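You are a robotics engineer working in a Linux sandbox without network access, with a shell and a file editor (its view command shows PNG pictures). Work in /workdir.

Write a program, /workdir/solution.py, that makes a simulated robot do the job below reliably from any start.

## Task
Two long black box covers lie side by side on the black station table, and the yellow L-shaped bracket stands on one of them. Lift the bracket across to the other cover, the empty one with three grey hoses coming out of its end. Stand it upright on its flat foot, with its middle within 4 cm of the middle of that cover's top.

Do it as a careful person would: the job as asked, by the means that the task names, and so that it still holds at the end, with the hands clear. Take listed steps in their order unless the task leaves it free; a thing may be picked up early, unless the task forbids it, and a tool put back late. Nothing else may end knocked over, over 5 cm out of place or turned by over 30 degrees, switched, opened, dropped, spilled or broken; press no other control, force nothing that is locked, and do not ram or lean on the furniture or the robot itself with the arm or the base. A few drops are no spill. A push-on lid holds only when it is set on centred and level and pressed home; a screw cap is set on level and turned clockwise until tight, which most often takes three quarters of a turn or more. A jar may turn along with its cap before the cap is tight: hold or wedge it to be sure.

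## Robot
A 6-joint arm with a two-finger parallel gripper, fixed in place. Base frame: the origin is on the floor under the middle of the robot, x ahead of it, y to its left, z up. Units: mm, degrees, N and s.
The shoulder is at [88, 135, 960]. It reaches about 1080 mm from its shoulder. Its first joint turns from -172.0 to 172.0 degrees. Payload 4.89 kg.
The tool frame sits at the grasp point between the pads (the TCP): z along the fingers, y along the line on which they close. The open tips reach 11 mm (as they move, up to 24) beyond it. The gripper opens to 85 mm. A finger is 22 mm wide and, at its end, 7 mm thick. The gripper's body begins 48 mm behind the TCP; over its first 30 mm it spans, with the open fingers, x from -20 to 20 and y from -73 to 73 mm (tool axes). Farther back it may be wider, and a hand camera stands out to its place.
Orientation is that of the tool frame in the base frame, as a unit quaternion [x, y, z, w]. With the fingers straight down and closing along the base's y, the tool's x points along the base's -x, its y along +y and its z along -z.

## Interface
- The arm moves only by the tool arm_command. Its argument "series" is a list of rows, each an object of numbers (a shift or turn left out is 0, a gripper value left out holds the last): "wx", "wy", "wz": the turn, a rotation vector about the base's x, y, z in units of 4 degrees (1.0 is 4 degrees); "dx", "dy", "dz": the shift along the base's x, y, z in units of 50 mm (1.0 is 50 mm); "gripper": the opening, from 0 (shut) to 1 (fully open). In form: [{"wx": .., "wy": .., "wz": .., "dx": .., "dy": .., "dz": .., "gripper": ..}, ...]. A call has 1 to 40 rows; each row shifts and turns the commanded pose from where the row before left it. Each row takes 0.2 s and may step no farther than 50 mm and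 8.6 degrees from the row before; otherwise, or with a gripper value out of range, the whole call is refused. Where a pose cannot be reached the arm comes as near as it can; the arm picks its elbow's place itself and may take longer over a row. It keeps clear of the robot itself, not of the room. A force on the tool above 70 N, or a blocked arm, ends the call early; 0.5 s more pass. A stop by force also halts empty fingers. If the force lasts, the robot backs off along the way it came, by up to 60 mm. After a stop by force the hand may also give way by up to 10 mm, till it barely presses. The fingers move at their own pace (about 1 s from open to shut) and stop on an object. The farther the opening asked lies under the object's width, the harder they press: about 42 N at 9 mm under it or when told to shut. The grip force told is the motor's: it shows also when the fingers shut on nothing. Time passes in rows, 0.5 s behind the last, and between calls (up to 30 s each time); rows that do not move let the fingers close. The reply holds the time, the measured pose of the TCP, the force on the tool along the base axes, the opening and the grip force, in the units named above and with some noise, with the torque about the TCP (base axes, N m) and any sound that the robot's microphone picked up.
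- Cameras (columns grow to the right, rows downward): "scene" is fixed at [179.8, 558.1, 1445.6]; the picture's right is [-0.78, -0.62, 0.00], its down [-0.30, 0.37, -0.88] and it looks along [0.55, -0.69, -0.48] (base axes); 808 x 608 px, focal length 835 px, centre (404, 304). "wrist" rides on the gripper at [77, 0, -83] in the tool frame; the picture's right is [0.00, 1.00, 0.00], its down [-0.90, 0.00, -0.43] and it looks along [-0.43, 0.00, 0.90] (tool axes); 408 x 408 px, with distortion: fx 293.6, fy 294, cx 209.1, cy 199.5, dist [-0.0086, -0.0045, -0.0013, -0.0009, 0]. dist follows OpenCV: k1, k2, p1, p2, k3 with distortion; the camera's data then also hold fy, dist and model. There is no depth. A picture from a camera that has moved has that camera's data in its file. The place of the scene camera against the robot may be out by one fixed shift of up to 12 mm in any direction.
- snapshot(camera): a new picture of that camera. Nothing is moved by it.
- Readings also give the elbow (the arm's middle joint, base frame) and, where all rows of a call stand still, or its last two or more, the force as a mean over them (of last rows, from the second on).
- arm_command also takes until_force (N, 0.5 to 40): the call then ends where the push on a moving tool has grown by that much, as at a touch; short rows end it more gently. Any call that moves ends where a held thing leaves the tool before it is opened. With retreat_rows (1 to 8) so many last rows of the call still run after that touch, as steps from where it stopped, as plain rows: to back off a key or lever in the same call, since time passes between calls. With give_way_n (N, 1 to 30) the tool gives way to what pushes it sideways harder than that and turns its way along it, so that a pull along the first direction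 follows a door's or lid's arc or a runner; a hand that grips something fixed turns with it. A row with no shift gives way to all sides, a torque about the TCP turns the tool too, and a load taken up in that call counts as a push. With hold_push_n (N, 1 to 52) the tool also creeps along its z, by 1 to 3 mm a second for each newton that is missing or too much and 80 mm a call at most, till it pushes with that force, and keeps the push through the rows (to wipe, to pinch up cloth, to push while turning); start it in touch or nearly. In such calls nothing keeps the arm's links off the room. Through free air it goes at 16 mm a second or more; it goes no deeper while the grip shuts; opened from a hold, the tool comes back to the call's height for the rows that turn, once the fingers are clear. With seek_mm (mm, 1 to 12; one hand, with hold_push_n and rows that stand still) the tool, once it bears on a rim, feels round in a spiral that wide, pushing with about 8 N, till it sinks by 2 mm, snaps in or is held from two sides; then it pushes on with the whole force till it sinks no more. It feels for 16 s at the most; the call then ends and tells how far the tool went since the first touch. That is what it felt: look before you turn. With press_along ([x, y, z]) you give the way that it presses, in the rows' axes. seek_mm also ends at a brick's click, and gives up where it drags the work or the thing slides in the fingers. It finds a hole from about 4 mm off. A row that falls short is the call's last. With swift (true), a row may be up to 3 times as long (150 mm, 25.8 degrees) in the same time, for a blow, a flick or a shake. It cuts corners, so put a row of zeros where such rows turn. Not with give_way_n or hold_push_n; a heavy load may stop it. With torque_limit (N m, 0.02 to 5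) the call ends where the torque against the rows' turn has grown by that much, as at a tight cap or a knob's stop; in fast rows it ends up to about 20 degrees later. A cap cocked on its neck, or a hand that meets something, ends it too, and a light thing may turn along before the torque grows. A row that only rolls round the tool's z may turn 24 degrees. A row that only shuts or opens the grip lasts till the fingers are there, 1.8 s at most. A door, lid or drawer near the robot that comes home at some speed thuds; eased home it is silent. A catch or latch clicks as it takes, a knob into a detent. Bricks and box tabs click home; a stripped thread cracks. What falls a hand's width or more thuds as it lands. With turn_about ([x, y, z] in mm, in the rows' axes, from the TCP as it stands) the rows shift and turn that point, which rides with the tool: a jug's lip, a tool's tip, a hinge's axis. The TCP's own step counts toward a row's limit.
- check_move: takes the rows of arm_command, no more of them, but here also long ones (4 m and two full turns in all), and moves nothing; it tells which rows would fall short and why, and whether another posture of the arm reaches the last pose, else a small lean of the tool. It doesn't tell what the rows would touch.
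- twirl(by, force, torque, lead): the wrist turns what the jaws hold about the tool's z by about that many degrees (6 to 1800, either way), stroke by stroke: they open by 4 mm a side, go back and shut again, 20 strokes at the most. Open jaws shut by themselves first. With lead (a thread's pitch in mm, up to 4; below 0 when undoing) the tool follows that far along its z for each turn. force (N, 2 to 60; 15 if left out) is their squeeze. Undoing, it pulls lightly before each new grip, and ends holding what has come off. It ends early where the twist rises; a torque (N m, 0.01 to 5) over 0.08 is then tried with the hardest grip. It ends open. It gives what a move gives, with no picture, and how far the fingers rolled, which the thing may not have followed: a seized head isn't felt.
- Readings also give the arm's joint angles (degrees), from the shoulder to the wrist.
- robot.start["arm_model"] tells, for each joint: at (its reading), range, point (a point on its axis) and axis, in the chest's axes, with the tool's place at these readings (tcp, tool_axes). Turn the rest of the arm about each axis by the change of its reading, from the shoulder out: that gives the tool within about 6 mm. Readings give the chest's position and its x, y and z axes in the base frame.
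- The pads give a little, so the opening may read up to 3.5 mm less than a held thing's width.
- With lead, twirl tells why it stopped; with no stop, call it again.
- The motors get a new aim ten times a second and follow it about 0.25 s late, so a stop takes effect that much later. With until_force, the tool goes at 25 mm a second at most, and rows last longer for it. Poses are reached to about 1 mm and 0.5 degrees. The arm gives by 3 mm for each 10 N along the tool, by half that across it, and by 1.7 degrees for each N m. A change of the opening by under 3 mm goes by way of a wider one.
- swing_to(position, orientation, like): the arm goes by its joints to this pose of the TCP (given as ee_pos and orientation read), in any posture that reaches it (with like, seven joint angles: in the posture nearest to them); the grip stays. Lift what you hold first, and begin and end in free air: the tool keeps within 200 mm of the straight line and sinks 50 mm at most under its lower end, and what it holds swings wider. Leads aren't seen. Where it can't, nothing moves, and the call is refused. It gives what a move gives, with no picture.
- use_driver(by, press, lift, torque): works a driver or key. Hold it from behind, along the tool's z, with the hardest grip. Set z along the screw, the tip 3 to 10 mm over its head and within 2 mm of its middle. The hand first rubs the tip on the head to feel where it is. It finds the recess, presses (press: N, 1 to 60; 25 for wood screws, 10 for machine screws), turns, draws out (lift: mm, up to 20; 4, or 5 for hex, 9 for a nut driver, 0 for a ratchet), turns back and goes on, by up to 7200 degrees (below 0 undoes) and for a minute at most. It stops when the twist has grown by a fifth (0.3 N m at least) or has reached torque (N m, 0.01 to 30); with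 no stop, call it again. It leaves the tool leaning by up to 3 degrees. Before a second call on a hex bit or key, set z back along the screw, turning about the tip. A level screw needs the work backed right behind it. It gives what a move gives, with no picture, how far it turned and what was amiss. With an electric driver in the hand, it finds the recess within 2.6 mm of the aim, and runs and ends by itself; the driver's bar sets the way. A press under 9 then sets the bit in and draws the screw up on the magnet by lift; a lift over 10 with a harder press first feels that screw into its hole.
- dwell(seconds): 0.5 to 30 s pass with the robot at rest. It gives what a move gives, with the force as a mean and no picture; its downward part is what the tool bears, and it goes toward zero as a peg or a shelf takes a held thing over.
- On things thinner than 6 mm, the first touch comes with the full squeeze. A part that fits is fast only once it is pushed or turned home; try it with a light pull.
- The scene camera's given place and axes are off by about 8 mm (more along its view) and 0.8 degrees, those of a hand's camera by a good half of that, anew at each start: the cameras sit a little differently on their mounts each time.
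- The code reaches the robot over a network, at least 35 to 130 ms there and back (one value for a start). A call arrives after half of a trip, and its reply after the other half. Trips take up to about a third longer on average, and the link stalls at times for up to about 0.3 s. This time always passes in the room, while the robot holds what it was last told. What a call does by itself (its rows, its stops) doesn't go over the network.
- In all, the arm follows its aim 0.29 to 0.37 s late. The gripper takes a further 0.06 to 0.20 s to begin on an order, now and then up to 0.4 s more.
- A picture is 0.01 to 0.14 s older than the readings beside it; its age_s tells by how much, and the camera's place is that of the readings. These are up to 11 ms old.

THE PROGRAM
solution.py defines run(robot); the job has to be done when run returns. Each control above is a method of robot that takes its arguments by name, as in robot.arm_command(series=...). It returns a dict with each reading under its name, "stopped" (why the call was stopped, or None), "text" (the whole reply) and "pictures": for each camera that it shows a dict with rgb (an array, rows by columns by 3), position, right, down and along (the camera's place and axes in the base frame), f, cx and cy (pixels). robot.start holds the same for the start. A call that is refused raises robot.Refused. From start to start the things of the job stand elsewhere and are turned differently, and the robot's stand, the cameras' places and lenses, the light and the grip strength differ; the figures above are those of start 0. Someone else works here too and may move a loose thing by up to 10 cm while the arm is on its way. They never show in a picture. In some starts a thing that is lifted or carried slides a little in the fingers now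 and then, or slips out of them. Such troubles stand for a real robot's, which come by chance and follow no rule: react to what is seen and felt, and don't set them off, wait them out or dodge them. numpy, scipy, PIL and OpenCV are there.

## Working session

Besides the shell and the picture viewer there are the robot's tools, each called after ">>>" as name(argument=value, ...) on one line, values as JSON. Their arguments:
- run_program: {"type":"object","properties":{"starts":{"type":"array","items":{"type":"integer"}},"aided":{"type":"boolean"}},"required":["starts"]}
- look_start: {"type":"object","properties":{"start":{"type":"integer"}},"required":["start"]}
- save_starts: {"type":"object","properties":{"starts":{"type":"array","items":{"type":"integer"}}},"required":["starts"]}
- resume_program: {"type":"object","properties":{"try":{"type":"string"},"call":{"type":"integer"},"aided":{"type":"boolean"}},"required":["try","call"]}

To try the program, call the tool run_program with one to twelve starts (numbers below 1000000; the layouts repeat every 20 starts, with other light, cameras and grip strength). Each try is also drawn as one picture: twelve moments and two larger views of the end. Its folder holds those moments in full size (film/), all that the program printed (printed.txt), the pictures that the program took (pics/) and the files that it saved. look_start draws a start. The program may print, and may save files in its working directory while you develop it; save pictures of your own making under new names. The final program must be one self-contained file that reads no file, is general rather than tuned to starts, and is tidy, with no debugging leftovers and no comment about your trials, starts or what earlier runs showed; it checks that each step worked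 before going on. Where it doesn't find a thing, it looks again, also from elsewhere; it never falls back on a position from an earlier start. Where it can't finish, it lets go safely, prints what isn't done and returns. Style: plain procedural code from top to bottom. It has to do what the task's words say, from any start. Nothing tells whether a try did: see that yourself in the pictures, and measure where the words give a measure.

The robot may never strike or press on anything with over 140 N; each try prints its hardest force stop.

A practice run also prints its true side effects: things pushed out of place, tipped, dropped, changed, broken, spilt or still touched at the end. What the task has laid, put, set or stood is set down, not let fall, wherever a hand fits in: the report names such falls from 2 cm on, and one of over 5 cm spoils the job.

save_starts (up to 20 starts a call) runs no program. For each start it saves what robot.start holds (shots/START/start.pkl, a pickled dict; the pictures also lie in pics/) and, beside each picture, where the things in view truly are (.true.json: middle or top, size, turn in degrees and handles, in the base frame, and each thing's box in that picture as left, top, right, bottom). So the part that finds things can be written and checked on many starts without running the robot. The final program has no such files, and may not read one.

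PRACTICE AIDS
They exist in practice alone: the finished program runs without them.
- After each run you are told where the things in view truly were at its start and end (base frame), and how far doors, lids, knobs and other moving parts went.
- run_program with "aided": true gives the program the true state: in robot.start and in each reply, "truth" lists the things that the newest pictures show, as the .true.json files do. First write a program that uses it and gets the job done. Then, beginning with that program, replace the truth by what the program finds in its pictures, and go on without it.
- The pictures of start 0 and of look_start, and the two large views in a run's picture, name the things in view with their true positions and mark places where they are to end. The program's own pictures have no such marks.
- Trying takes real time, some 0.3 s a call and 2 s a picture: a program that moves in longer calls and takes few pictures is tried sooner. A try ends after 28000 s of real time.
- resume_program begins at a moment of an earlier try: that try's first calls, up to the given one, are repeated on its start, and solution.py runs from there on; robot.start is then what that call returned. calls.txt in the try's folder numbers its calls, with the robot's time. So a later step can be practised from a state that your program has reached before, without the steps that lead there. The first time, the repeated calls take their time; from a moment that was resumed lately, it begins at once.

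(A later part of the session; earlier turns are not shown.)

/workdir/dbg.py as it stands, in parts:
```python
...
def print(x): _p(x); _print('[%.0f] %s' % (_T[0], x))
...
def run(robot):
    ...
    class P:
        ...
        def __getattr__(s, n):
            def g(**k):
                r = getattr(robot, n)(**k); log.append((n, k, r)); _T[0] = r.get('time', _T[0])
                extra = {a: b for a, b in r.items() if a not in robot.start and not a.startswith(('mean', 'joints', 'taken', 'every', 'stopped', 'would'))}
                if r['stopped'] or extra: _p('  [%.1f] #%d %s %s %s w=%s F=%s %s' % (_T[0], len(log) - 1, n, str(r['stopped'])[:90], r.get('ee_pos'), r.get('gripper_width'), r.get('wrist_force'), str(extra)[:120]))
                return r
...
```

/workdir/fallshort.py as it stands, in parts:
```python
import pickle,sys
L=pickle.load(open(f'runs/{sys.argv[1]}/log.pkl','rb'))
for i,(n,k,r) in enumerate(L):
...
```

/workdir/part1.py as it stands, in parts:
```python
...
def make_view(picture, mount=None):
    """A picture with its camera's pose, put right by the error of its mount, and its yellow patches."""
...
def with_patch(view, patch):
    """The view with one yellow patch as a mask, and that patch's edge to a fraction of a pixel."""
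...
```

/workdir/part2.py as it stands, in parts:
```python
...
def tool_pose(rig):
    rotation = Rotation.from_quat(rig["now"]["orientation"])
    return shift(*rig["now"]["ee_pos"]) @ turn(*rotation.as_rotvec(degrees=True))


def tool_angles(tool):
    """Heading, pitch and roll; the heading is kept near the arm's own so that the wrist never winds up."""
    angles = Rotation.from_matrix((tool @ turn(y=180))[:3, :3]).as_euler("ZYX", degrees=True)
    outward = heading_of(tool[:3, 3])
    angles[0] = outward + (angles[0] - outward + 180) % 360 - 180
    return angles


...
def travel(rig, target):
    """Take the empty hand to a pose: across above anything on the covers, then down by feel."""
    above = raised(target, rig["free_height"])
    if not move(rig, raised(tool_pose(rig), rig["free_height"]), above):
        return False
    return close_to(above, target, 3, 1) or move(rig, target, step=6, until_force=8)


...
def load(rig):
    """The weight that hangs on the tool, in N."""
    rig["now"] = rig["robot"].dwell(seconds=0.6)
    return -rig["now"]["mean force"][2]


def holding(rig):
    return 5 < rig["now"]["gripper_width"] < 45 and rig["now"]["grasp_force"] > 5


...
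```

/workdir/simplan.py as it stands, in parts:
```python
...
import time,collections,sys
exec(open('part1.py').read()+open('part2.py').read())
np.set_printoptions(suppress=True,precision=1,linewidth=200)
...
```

```bash
cd /workdir && cat > brief.py <<'E'
import sys,re
for run in sys.argv[2:]:
    print('==',run); last=None;n=0
    for l in open(f'runs/{run}/dbg.txt'):
        l=re.sub(r' +',' ',l.strip()); l=re.sub(r'(-?\d+)\.\d?(?=[ \],])',r'\1',l)
        if 'detect_bracket' in l or 'fit_mount' in l: last=re.search(r'\((.*?\]\[.*?\])',l); continue
        if 'plan_transfer' in l:
            n+=1
            if n>int(sys.argv[1]): break
            print('AT',last and last.group(1),l.replace('plan_transfer','')); continue
        if n<2 or any(k in l for k in ('detect_covers','shows','fit_near','pick','transfer ->','load','set_down')): continue
        l=re.sub(r'stopped in row (\d+): the force.*?pos ',r'force@\1 ',l).replace('arm_command ','').replace(' {}','')
        print('    ',l[:150])
E
python brief.py 13 006_start2; python brief.py 8 006_start8
```

```text
== 006_start2
AT 0.96, P[630 127 881][12 -0 -0 ] [20]  -> (P[-0 31 54][180 15 180], P[991 21 881][0 0 0])
AT 0.97, P[617 27 883][10 0 0 ] [37]  -> (P[-0 31 54][180 15 180], P[991 21 881][0 0 0])
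     Looking again: STAGED release at x=75.
AT 0.69, P[774 183 786][ 81 -2 -79 ] [72]  -> (P[-0 -7 5][180 0 90], P[799 -26 792][ 0 0 -90])
     [89] #67 stopped in row 14: the force on the tool changed by as much as was asked; the commanded po [775, 185, 811] w=52 F=[0, -0, -0]
     Looking again: the hand was stopped on its way to the bracket.
AT 0.67, P[771 185 783 ][ 81 -0 -72] [100]  -> (P[ 0 -6 5 ][-155 0 90], P[799 -26 792][ 0 0 -90])
     [113] #79 stopped in row 23: the force on the tool changed by as much as was asked; the commanded po [784, 226, 911] w=52 F=[0, -0, 1]
     Looking again: the hand was stopped on its way to the bracket.
AT 0.68, P[771 185 782][ 80 -0 -72] [120]  -> (P[ -2 -10 5 ][-35 0 -90], P[847 21 792][ 90 0 -90])
     [156] measure_grip -> P[ 0 -9 6 ][-32 0 -88]
     [159] #102 force@6 [840, 21, 805] w=10 F=[-0, -0, -5]
     [175] #112 None [836, -12, 1045] w=85 F=[-0, 0, 0] {'out of reach, approached as far as the arm can': 'row 10 (row 10: joint 3 at its end (1 is at the
AT 0.96, P[846 22 792][ 89 -0 -89] [175]  -> (P[-0 -7 5][180 0 90], P[799 -26 792][ 0 0 -90])
     [180] #116 None [835, -10, 1044] w=52 F=[0, 0, -0] {'out of reach, approached as far as the arm can': 'row 2 (row 2: joint 3 at its end (1 is at the s
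     Looking again: the hand was stopped on its way to the bracket.
AT 0.97, P[846 22 794][ 89 0 -91] [186]  -> (P[ 0 -6 5 ][-155 0 90], P[799 -26 792][ 0 0 -90])
     [220] measure_grip -> P[ 0 -12 4 ][-157 0 88]
     [225] #140 force@7 [800, -23, 806] w=10 F=[-0, 0, -5]
     [239] #150 None [839, -25, 972] w=84 F=[-0, 0, 0] {'out of reach, approached as far as the arm can': 'row 3 (row 3: joint 3 at its end (1 is at the sh
AT 0.96, P[798 -26 792][ -0 0 -89] [239]  -> (P[-31 14 86][-90 45 180], P[799 21 751][0 0 0])
     [244] #160 None [836, -25, 981] w=52 F=[-0, 0, -0] {'out of reach, approached as far as the arm can': 'row 1 (row 1: joint 3 at its end (1 is at the s
     Looking again: the hand was stopped on its way to the bracket.
     [248] #165 None [836, -25, 986] w=85 F=[0, -0, 0] {'out of reach, approached as far as the arm can': 'row 1 (row 1: joint 3 at its end (1 is at the sh
AT 0.95, P[798 -26 792][ -0 -0 -89] [248]  -> (P[31 14 86][-90 45 180], P[799 21 751][0 0 0])
     [252] #173 None [834, -25, 996] w=52 F=[-0, -0, 0] {'out of reach, approached as far as the arm can': 'row 1 (row 1: joint 3 at its end (1 is at the s
     Looking again: the hand was stopped on its way to the bracket.
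     [256] #178 None [831, -26, 1006] w=85 F=[-0, 0, 0] {'out of reach, approached as far as the arm can': 'row 1 (row 1: joint 3 at its end (1 is at the s
AT 0.97, P[798 -26 795][ -0 -0 -91] [256]  -> (P[-0 -7 5][180 0 90], P[799 -26 792][ 0 0 -90])
     [260] #182 None [830, -25, 1011] w=52 F=[-0, 0, 0] {'out of reach, approached as far as the arm can': 'row 1 (row 1: joint 3 at its end (1 is at the s
     Looking again: the hand was stopped on its way to the bracket.
     [264] #187 None [828, -25, 1020] w=85 F=[-0, -0, -0] {'out of reach, approached as far as the arm can': 'row 1 (row 1: joint 3 at its end (1 is at the
AT 0.96, P[798 -26 793][ -0 -0 -89] [264]  -> (P[31 14 86][ 90 -45 180], P[799 21 751][0 0 0])
     [269] #195 None [827, -24, 1024] w=52 F=[0, 0, -0] {'out of reach, approached as far as the arm can': 'row 1 (row 1: joint 3 at its end (1 is at the s
     Looking again: the hand was stopped on its way to the bracket.
AT 0.98, P[798 -26 793][ -0 -0 -89] [274]  -> (P[-31 14 86][ 90 -45 180], P[799 21 751][0 0 0])
     [288] #207 stopped in row 24: the force on the tool changed by as much as was asked; the commanded po [768, 131, 895] w=52 F=[-0, 0, -0]
     Looking again: the hand was stopped on its way to the bracket.
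AT 0.97, P[798 -26 793][ -0 0 -89] [296]  -> (P[ 0 -6 5 ][-155 0 90], P[799 -26 792][ 0 0 -90])
     [301] #216 None [835, 15, 1060] w=52 F=[0, -0, 0] {'out of reach, approached as far as the arm can': 'row 2 (row 2: joint 3 at its end (1 is at the sh
     Looking again: the hand was stopped on its way to the bracket.
== 006_start8
AT 0.97, P[595 87 878][27 0 -0 ] [21]  -> (P[-0 31 54][180 15 180], P[989 -30 878][0 0 0])
AT 0.95, P[615 63 878][27 0 0 ] [26]  -> (P[-0 31 54][180 15 180], P[989 -30 878][0 0 0])
     Looking again: STAGED release at x=-82.
AT 0.92, P[708 126 788][-122 0 -89] [58]  -> (P[31 16 83][-90 -90 0], P[796 17 789][180 0 -90])
     [95] measure_grip -> P[29 17 86][ 88 -76 -178]
     [100] #66 force@7 [766, -69, 774] w=38 F=[0, 0, -1]
AT 0.97, P[795 15 791][179 -0 -90] [117]  -> (P[31 14 86][-90 45 180], P[796 -30 748][180 0 0])
     [122] #84 None [828, -42, 1057] w=52 F=[0, 0, 0] {'out of reach, approached as far as the arm can': 'row 3 (row 3: joint 3 at its end (1 is at the sho
     Looking again: the hand was stopped on its way to the bracket.
AT 0.97, P[794 15 791][179 -0 -90] [127]  -> (P[-31 14 86][-90 45 180], P[796 -30 748][180 0 0])
     [131] #97 None [832, -38, 1061] w=52 F=[-0, -0, -0] {'out of reach, approached as far as the arm can': 'row 2 (row 2: joint 3 at its end (1 is at the 
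     Looking again: the hand was stopped on its way to the bracket.
AT 0.97, P[795 15 791][179 -0 -90] [136]  -> (P[31 14 86][ 90 -45 180], P[796 -30 748][180 0 0])
     Looking again: the bracket does not show where it was.
AT 0.98, P[794 15 791][179 -0 -90] [170]  -> (P[-31 14 86][ 90 -45 180], P[796 -30 748][180 0 0])
     Looking again: the bracket does not show where it was.
AT 0.97, P[795 15 791][179 -0 -90] [205]  -> (P[31 14 86][ 90 -45 180], P[796 -30 748][180 0 0])
     Looking again: the bracket does not show where it was.
```

```bash
cd /workdir && cat > calls.py <<'E'
import pickle,sys,warnings;warnings.simplefilter('ignore')
exec(open('part1.py').read()+open('part2.py').read())
np.set_printoptions(suppress=True,precision=0)
L=pickle.load(open(f'runs/{sys.argv[1]}/log.pkl','rb'))
for i in range(int(sys.argv[2]),int(sys.argv[3])+1):
    n,k,r=L[i]
    if 'ee_pos' in r:
        T=tool_pose({'now':r}); print(i,n[:3],len(k.get('series',[])),k.get('until_force',''),r['time'],T[:3,3],tool_angles(T),np.array(r['joint angles'])[[0,1,3,4,5,6]],r.get('mean force',r['wrist_force']),r['gripper_width'],(r['stopped'] or '')[:40],r.get('heard',''))
    elif len(sys.argv)>4: print(i,n,r['text'][:70].replace('\n',' '))
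E
python calls.py 006_start8 72 100 v; python calls.py 006_start2 106 116 v
```

```text
72 arm 8  109.9 [766. -92. 881.] [ 90. -13.   0.] [ -22.   37.   79.  111.   78. -113.] [-0.29, -0.19, 0.51] 53.0  
73 snapshot taken
74 arm 3  113.0 [766. -92. 881.] [ 90. -13.   0.] [ -22.   37.   79.  111.   78. -113.] [0.09, -0.18, 0.13] 85.4  
75 check_move every row is in reach
76 arm 20  117.8 [ 835.  -34. 1060.] [-2. 15. -0.] [-12.  60.   7.  52.  93.  -9.] [-0.6, 0.53, 0.65] 85.4  
77 snapshot taken
78 check_move would fall short: row 12, 13, 14 (row 12: joint 3 at its end (1 is at 
79 check_move every row is in reach
80 check_move would fall short: row 13, 14 (row 13: joint 3 at its end (1 is at the 
81 check_move every row is in reach
82 check_move every row is in reach
83 arm 3  121.2 [ 835.  -34. 1061.] [-2. 15. -0.] [-12.  60.   7.  52.  93.  -9.] [-0.06, -0.03, 0.02] 52.2  
84 arm 16  122.6 [ 828.  -43. 1058.] [-9. 17. -0.] [-13.  62.   3.  49.  91.  -4.] [0.3, 0.0, 0.0] 52.2  
85 snapshot taken
86 snapshot taken
87 arm 3  125.6 [ 828.  -42. 1058.] [-9. 17. -0.] [-13.  62.   3.  49.  91.  -4.] [0.03, -0.18, -0.18] 85.5  
88 check_move every row is in reach
89 arm 4  127.2 [ 834.  -34. 1064.] [-3. 15. -0.] [-12.  60.   7.  52.  92.  -9.] [0.0, 0.03, 0.08] 85.5  
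90 snapshot taken
91 check_move would fall short: row 12, 13, 14 (row 12: joint 3 at its end (1 is at 
92 check_move every row is in reach
93 check_move would fall short: row 14 (row 14: joint 3 at its end (1 is at the shou
94 check_move every row is in reach
95 check_move every row is in reach
96 arm 3  130.4 [ 834.  -34. 1064.] [-2. 15. -0.] [-12.  60.   7.  52.  93.  -9.] [0.1, 0.16, 0.09] 52.2  
97 arm 16  131.8 [ 832.  -38. 1062.] [-6. 16.  0.] [-12.  63.   2.  49.  92.  -6.] [-0.6, -0.3, -0.2] 52.2  
98 snapshot taken
99 snapshot taken
100 arm 3  134.9 [ 832.  -38. 1062.] [-6. 16.  0.] [-12.  63.   2.  49.  92.  -6.] [0.02, -0.12, 0.04] 85.3  
106 dwe 0  164.8 [841.  22. 805.] [-90.  32.  -1.] [-18.  53.  65. 106.  60.  69.] [1.49, 0.8, -0.56] 10.5  
107 arm 3  167.3 [841.  22. 805.] [-90.  32.  -1.] [-18.  53.  66. 106.  60.  69.] [-0.27, -0.05, -0.71] 52.4  
108 arm 8  169.6 [844. -36. 894.] [-90.  32.  -2.] [-21.  49.  57.  92.  61.  65.] [-0.28, 0.04, 0.37] 52.4  
109 snapshot taken
110 arm 3  172.6 [844. -36. 894.] [-90.  32.  -2.] [-21.  49.  57.  92.  61.  65.] [0.26, -0.05, -0.08] 85.2  
111 check_move every row is in reach
112 arm 19  175.6 [ 836.  -12. 1045.] [-52.  24.  -1.] [-15.  64.   3.  46.  77.  34.] [-0.6, 0.6, 0.1] 85.2  
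113 snapshot taken
114 check_move every row is in reach
115 arm 3  178.8 [ 836.  -12. 1045.] [-52.  24.  -1.] [-15.  64.   3.  46.  77.  34.] [-0.15, 0.23, -0.09] 52.1  
116 arm 23  180.0 [ 835.  -11. 1044.] [-48.  24.  -1.] [-15.  64.   3.  46.  78.  31.] [0.2, 0.6, -0.5] 52.3  
```

```bash
cd /workdir && python - <<'E'
import pickle,cv2,numpy as np
ims=[]
for run,a,b in (('006_start2',45,112),('006_start8',45,120)):
    L=pickle.load(open(f'runs/{run}/log.pkl','rb'))
    for i in range(a,b):
        for c,p in L[i][2]['pictures'].items():
            im=cv2.resize(p['rgb'][:,:,::-1].copy(),(240,240),interpolation=cv2.INTER_AREA); cv2.putText(im,str(i),(5,25),0,.8,(0,255,0),2); ims.append(im)
while len(ims)%6: ims.append(ims[0]*0)
cv2.imwrite('z.png',np.vstack([np.hstack(ims[j:j+6]) for j in range(0,len(ims),6)]))
E
```

```text
(no output)
```

View /workdir/z.png

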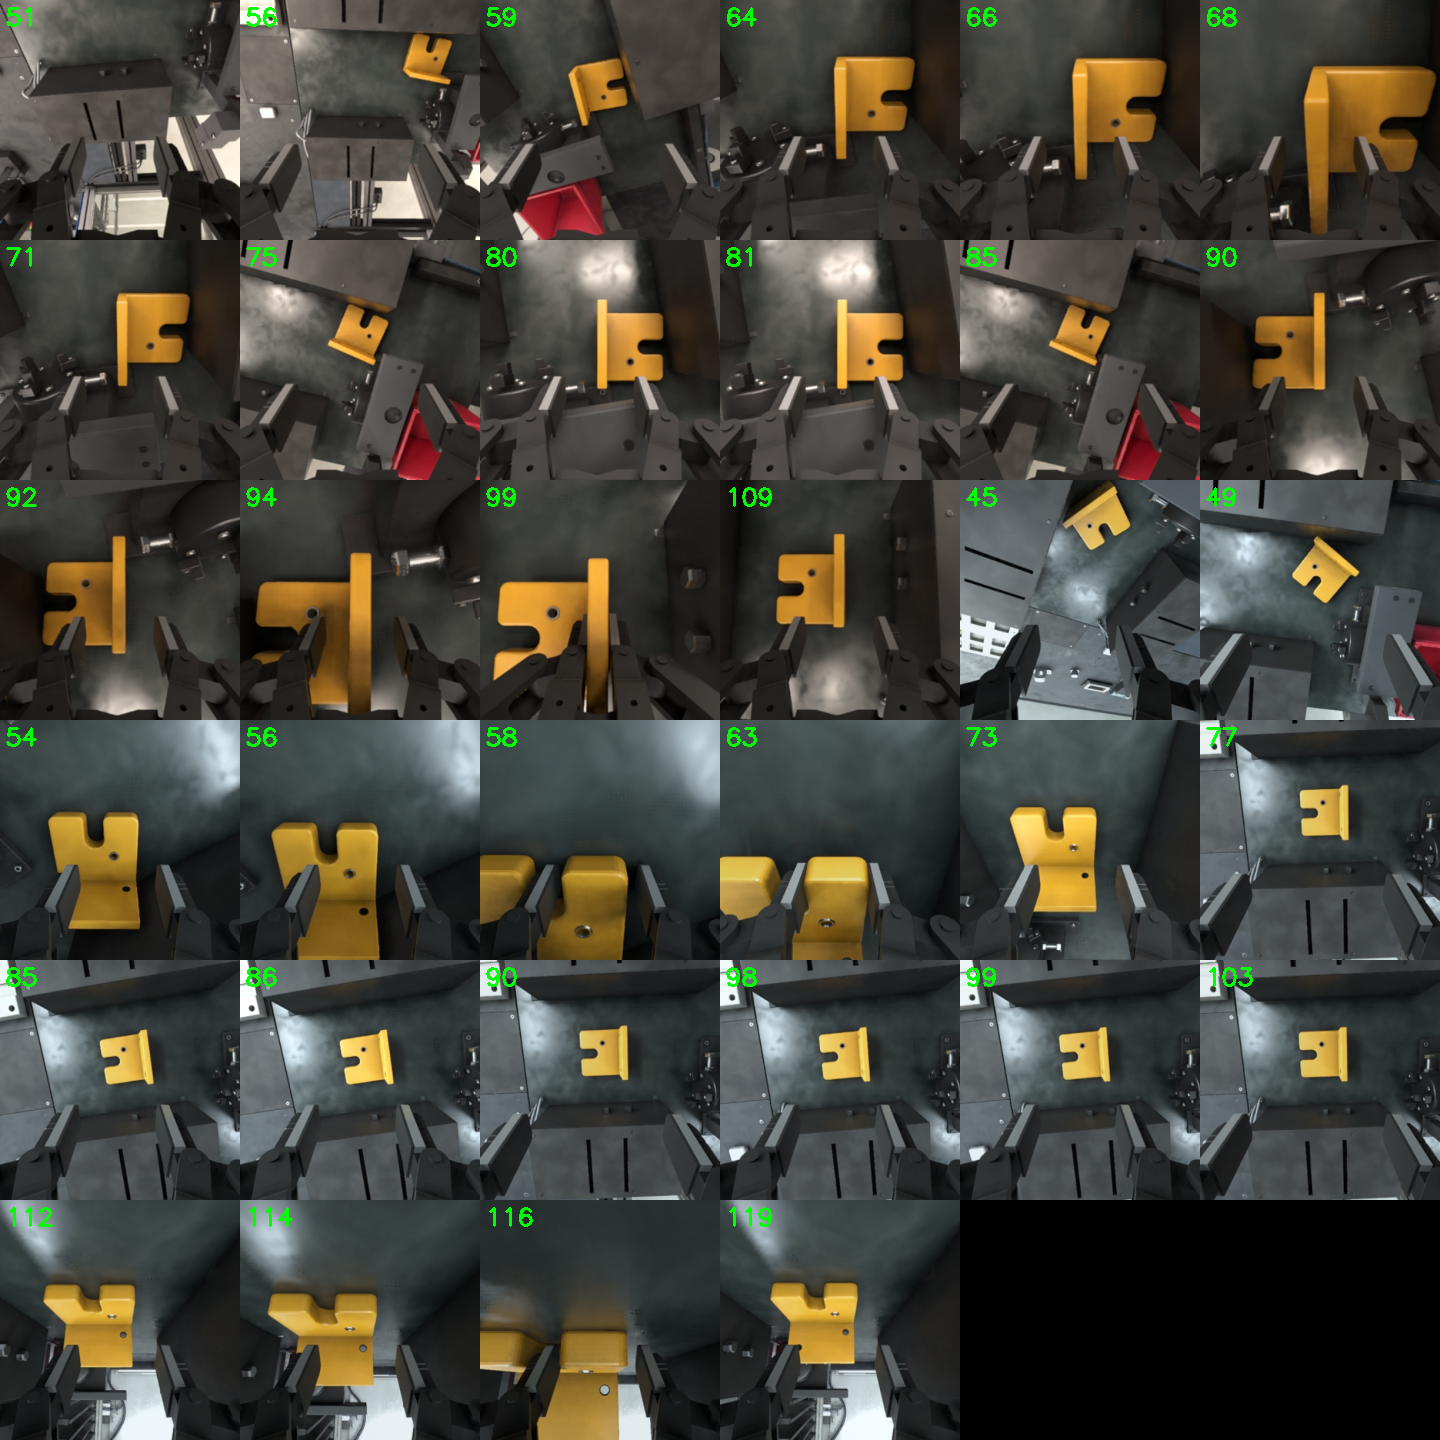

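```bash
cd /workdir && cat > mk.py <<'E'
from part1 import *
import pickle,sys
ims=[]
for a in sys.argv[1:]:
    run,ii=a.split(':'); L=pickle.load(open(f'runs/{run}/log.pkl','rb'))
    for i in map(int,ii.split(',')):
        p=list(L[i][2]['pictures'].values())[0]; v=make_view(p); im=p['rgb'][:,:,::-1].copy()
        s=with_patch(v,v['patches'][0]); x,y,w,h=cv2.boundingRect(v['patches'][0]); S=max(w,h)+30; k=500/S; o=np.array([x+w/2-S/2,y+h/2-S/2])
        im=cv2.warpAffine(im,np.array([[k,0,-o[0]*k],[0,k,-o[1]*k]]),(500,500),flags=cv2.INTER_CUBIC)
        cv2.polylines(im,[((v['patches'][0][:,0]-o)*k).astype(np.int32)],True,(0,0,255),1)
        for e in s['edge']: cv2.circle(im,tuple(((e-o)*k).astype(int).tolist()),2,(0,255,0),-1)
        cv2.putText(im,f'{run} {i}',(5,20),0,.6,(0,255,0),1); ims.append(im)
while len(ims)%3: ims.append(ims[0]*0)
cv2.imwrite('z.png',np.vstack([np.hstack(ims[j:j+3]) for j in range(0,len(ims),3)]))
E
python mk.py 006_start2:56,59,75,85,64 006_start8:116; python brief.py 20 006_start14; python brief.py 20 006_start5 006_start7 | grep -v "out of reach"
```

```text
== 006_start14
AT 0.95, P[619 120 878][56 -0 0] [20]  -> (P[-0 31 54][180 15 180], P[990 18 878][2 0 0])
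AT 0.97, P[821 21 749][10 -0 -0 ] [54]  -> (P[-0 31 54][180 15 180], P[990 18 878][2 0 0])
     [81] #58 stopped in row 35: the held thing left the tool; the commanded pose is now the measured on [790, 41, 933] w=0 F=[0, -0, 0]
     Looking again: the bracket slipped during the lift.
AT 0.97, P[811 68 747 ][-12 0 -0] [92]  -> (P[-0 31 54][180 15 180], P[990 18 878][2 0 0])
     [125] measure_grip -> P[ 5 32 95][ 179 11 -179]
     [129] #89 stopped in row 16: the held thing left the tool; the commanded pose is now the measured on [806, 41, 908] w=0 F=[-0, 0, 0]
     Looking again: the bracket slid in the fingers and was put back down.
AT 0.98, P[839 31 746][-58 0 0] [146]  -> (P[-31 31 86][-90 0 180], P[797 11 748][-88 0 0])
     [172] measure_grip -> P[-32 30 85][ -90 -0 -179]
     [176] #115 force@8 [826, 44, 833] w=38 F=[0, 0, -4]
AT 0.98, P[794 12 750][-87 0 -0 ] [190]  -> (P[-0 31 54][180 15 180], P[990 18 878][2 0 0])
     [219] #141 stopped in row 31: the held thing left the tool; the commanded pose is now the measured on [827, 12, 934] w=0 F=[-0, -0, 0] {'heard': 'thud
     Looking again: the bracket slipped during the lift.
AT 0.97, P[806 79 787][-87 -0 -89] [236]  -> (P[ 10 -16 5][ 45 0 -90], P[749 9 798][-178 -90 0])
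     [271] measure_grip -> P[ 9 -17 5][ 45 0 -89]
     [275] #170 force@7 [754, 27, 809] w=11 F=[0, 0, -3]
AT 0.94, P[746 9 799][ -73 -89 -104] [293]  -> (P[ 4 31 52][-180 90 0], P[798 -36 798][-88 -90 0])
     Looking again: the bracket slipped during the lift.
AT 0.92, P[796 -39 799][142 -89 129] [336]  -> (P[16 31 61][ 0 60 180], P[990 18 878][-178 0 0])
     [368] measure_grip -> P[15 32 61 ][ -2 60 177]
     [371] #217 stopped in row 9: the held thing left the tool; the commanded pose is now the measured one [877, 6, 1008] w=0 F=[-0, -2, 0] {'heard': 'thud
     Looking again: the bracket slipped out of the fingers on the way.
     [375] #219 None [878, 18, 1107] w=51 F=[0, -0, 0] {'out of reach, approached as far as the arm can': 'row 6 (row 6: joint 3 at its end (1 is at the sh
AT 0.98, P[711 89 787][ 96 -0 126] [381]  -> (P[-31 40 77][-90 54 0], P[798 -27 787][-178 0 126])
     [410] #235 stopped in row 33: the held thing left the tool; the commanded pose is now the measured on [847, -13, 821] w=0 F=[0, -0, 0]
     Looking again: the bracket slipped during the lift.
AT 0.98, P[754 6 787][ 96 0 126] [421]  -> (P[31 40 77][-90 54 0], P[798 -27 787][-178 0 126])
     [451] measure_grip -> P[30 40 79][-88 64 1]
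     [455] #259 force@7 [766, 59, 774] w=38 F=[1, 1, -1]
AT 0.99, P[797 -27 787][-177 0 126] [472]  -> (P[31 40 78][-90 -85 180], P[797 -6 763][-178 0 22])
     [486] #274 stopped in row 26: the force on the tool changed by as much as was asked; the commanded po [762, 124, 888] w=52 F=[-1, -0, 0]
     Looking again: the hand was stopped on its way to the bracket.
AT 0.97, P[798 -26 786][-177 0 126] [499]  -> (P[-31 40 78][-90 -85 180], P[797 -6 763][-178 0 22])
     [514] #287 stopped in row 26: the force on the tool changed by as much as was asked; the commanded po [822, 127, 888] w=52 F=[-0, -0, 1]
     Looking again: the hand was stopped on its way to the bracket.
AT 0.97, P[798 -26 786][-177 0 126] [527]  -> (P[31 40 78][ 90 85 -180], P[797 -6 763][-178 0 22])
     [558] #307 stopped in row 34: the held thing left the tool; the commanded pose is now the measured on [766, 4, 879] w=0 F=[-0, -0, -0]
     Looking again: the bracket slipped during the lift.
AT 0.98, P[806 12 747][-160 -0 -0] [570]  -> (P[ 0 31 54][ 0 15 180], P[990 18 878][-178 0 0])
     [602] measure_grip -> P[ 0 30 74][ -0 15 179]
     [611] #337 force@7 [806, -19, 822] w=20 F=[0, 0, -4]
     Looking again: the bracket slid in the fingers and was put back down.
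AT 0.98, P[795 9 750][-160 -0 -0 ] [626]  -> (P[ 0 31 50][ 0 0 180], P[797 11 748][-88 0 0])
     [655] measure_grip -> P[-0 32 49][ -0 -0 -179]
     [660] #376 force@8 [830, 13, 797] w=21 F=[-0, 0, -3]
AT 0.98, P[796 10 750][-88 0 -0 ] [676]  -> (P[-0 31 54][180 15 180], P[990 18 878][2 0 0])
     [704] #402 stopped in row 23: the held thing left the tool; the commanded pose is now the measured on [827, 11, 899] w=0 F=[0, -0, -0]
     Looking again: the bracket slipped during the lift.
AT 0.98, P[798 7 750][-87 0 -0 ] [716]  -> (P[-0 31 54][180 15 180], P[990 18 878][2 0 0])
     [743] #425 stopped in row 23: the held thing left the tool; the commanded pose is now the measured on [829, 12, 894] w=0 F=[-0, 0, 0]
     Looking again: the bracket slipped during the lift.
AT 0.98, P[786 23 750][-91 0 0 ] [756]  -> (P[ 0 31 54][ 0 15 180], P[990 18 878][-178 0 0])
     [789] measure_grip -> P[ 3 32 97][ -0 14 179]
     [798] #456 force@8 [828, 7, 846] w=19 F=[0, 0, -5]
     Looking again: the bracket slid in the fingers and was put back down.
     Not done: the bracket does not stand on the other cover after 18 attempts.
== 006_start5
AT 0.96, P[ 451 -312 879][-179 -0 -0 ] [22]  -> (P[ 0 31 54][ 0 15 180], P[ 642 -687 879][136 0 0])
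AT 0.98, P[ 499 -588 790][ 59 0 -90] [59]  -> (P[-0 -7 5][ 0 0 -90], P[ 536 -518 790][136 0 -90])
     [92] measure_grip -> P[ 1 -5 4][ 1 0 -89]
     [96] #60 force@7 [530, -521, 797] w=10 F=[1, -0, -5]
AT 0.96, P[ 532 -517 793][136 -0 -89] [114]  -> (P[31 14 86][-90 45 180], P[ 503 -553 749][136 0 0])
     [147] measure_grip -> P[30 14 90][-90 30 178]
     [151] #93 force@6 [469, -540, 842] w=38 F=[0, 0, -6]
AT 0.99, P[ 501 -549 750][136 -0 0 ] [170]  -> (P[ 0 31 50][ 0 0 180], P[ 503 -553 749][46 0 0])
     [199] measure_grip -> P[ 5 30 48][ -0 1 179]
     [203] #130 force@8 [484, -527, 799] w=21 F=[0, 0, -3]
AT 0.98, P[ 502 -549 751][45 0 0] [222]  -> (P[ 0 31 54][ 0 15 180], P[ 642 -687 879][136 0 0])
     Looking again: the bracket does not show where it was.
AT 0.98, P[ 439 -559 751][48 0 0] [242]  -> (P[31 31 86][ 90 0 180], P[ 503 -553 749][46 0 0])
     Looking again: the bracket does not show where it was.
AT 0.98, P[ 439 -559 751][48 0 0] [266]  -> (P[-31 31 86][ 90 0 180], P[ 503 -553 749][46 0 0])
     [291] measure_grip -> P[-30 31 85][ 89 0 179]
     [295] #191 force@7 [459, -553, 835] w=38 F=[-0, 0, -4]
AT 0.98, P[ 499 -551 750][46 0 0] [312]  -> (P[-0 31 54][180 15 180], P[ 642 -687 879][-44 0 0])
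     [344] measure_grip -> P[-4 29 54][179 15 179]
     [348] measure_grip -> P[-4 31 54][179 15 179]
     [353] #228 force@7 [662, -661, 936] w=21 F=[-0, -0, -4]
     Done: the bracket stands 1 mm from the middle of the other cover.
== 006_start7
AT 0.91, P[645 95 877 ][-121 -0 0 ] [19]  -> (P[ 3 31 59][ 0 25 180], P[1042 -31 877 ][180 0 0])
AT 0.97, P[669 45 879][-131 -0 0] [26]  -> (P[ 3 31 59][ 0 25 180], P[1042 -31 877 ][180 0 0])
     Looking again: STAGED release at x=102.
AT 0.98, P[892 109 832][ -4 -0 162] [60]  -> (P[-31 45 76][ 90 -39 0], P[848 7 786][ 0 0 126])
     [92] measure_grip -> P[-32 28 83][ 72 -75 10]
     [98] #86 force@9 [814, -73, 782] w=38 F=[0, -0, -4]
AT 0.99, P[841 21 785][ 2 0 126] [115]  -> (P[31 40 78][-90 -85 180], P[848 -13 762][ 0 0 22])
     [150] measure_grip -> P[ 27 33 102][ -93 -49 -176]
     Looking again: nothing took the bracket's weight where it was lowered.
     [167] #124 force@5 [874, -20, 845] w=38 F=[-0, 0, -5]
AT 0.98, P[845 -45 747][-0 0 -0] [181]  -> (P[ 0 31 50][180 0 180], P[848 -31 747 ][-90 0 0])
     [209] measure_grip -> P[-2 30 48][179 0 179]
     [213] #159 force@7 [880, -29, 797] w=21 F=[0, 0, -6]
AT 0.98, P[849 -29 746][-90 -0 0] [228]  -> (P[ 3 31 59][ 0 25 180], P[1042 -31 877 ][180 0 0])
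     [259] measure_grip -> P[ 9 30 57][ -0 25 179]
     [264] measure_grip -> P[11 31 58][ -0 25 179]
     [268] #209 force@7 [1031, -62, 938] w=22 F=[-0, 0, -4]
     Done: the bracket stands 1 mm from the middle of the other cover.
```

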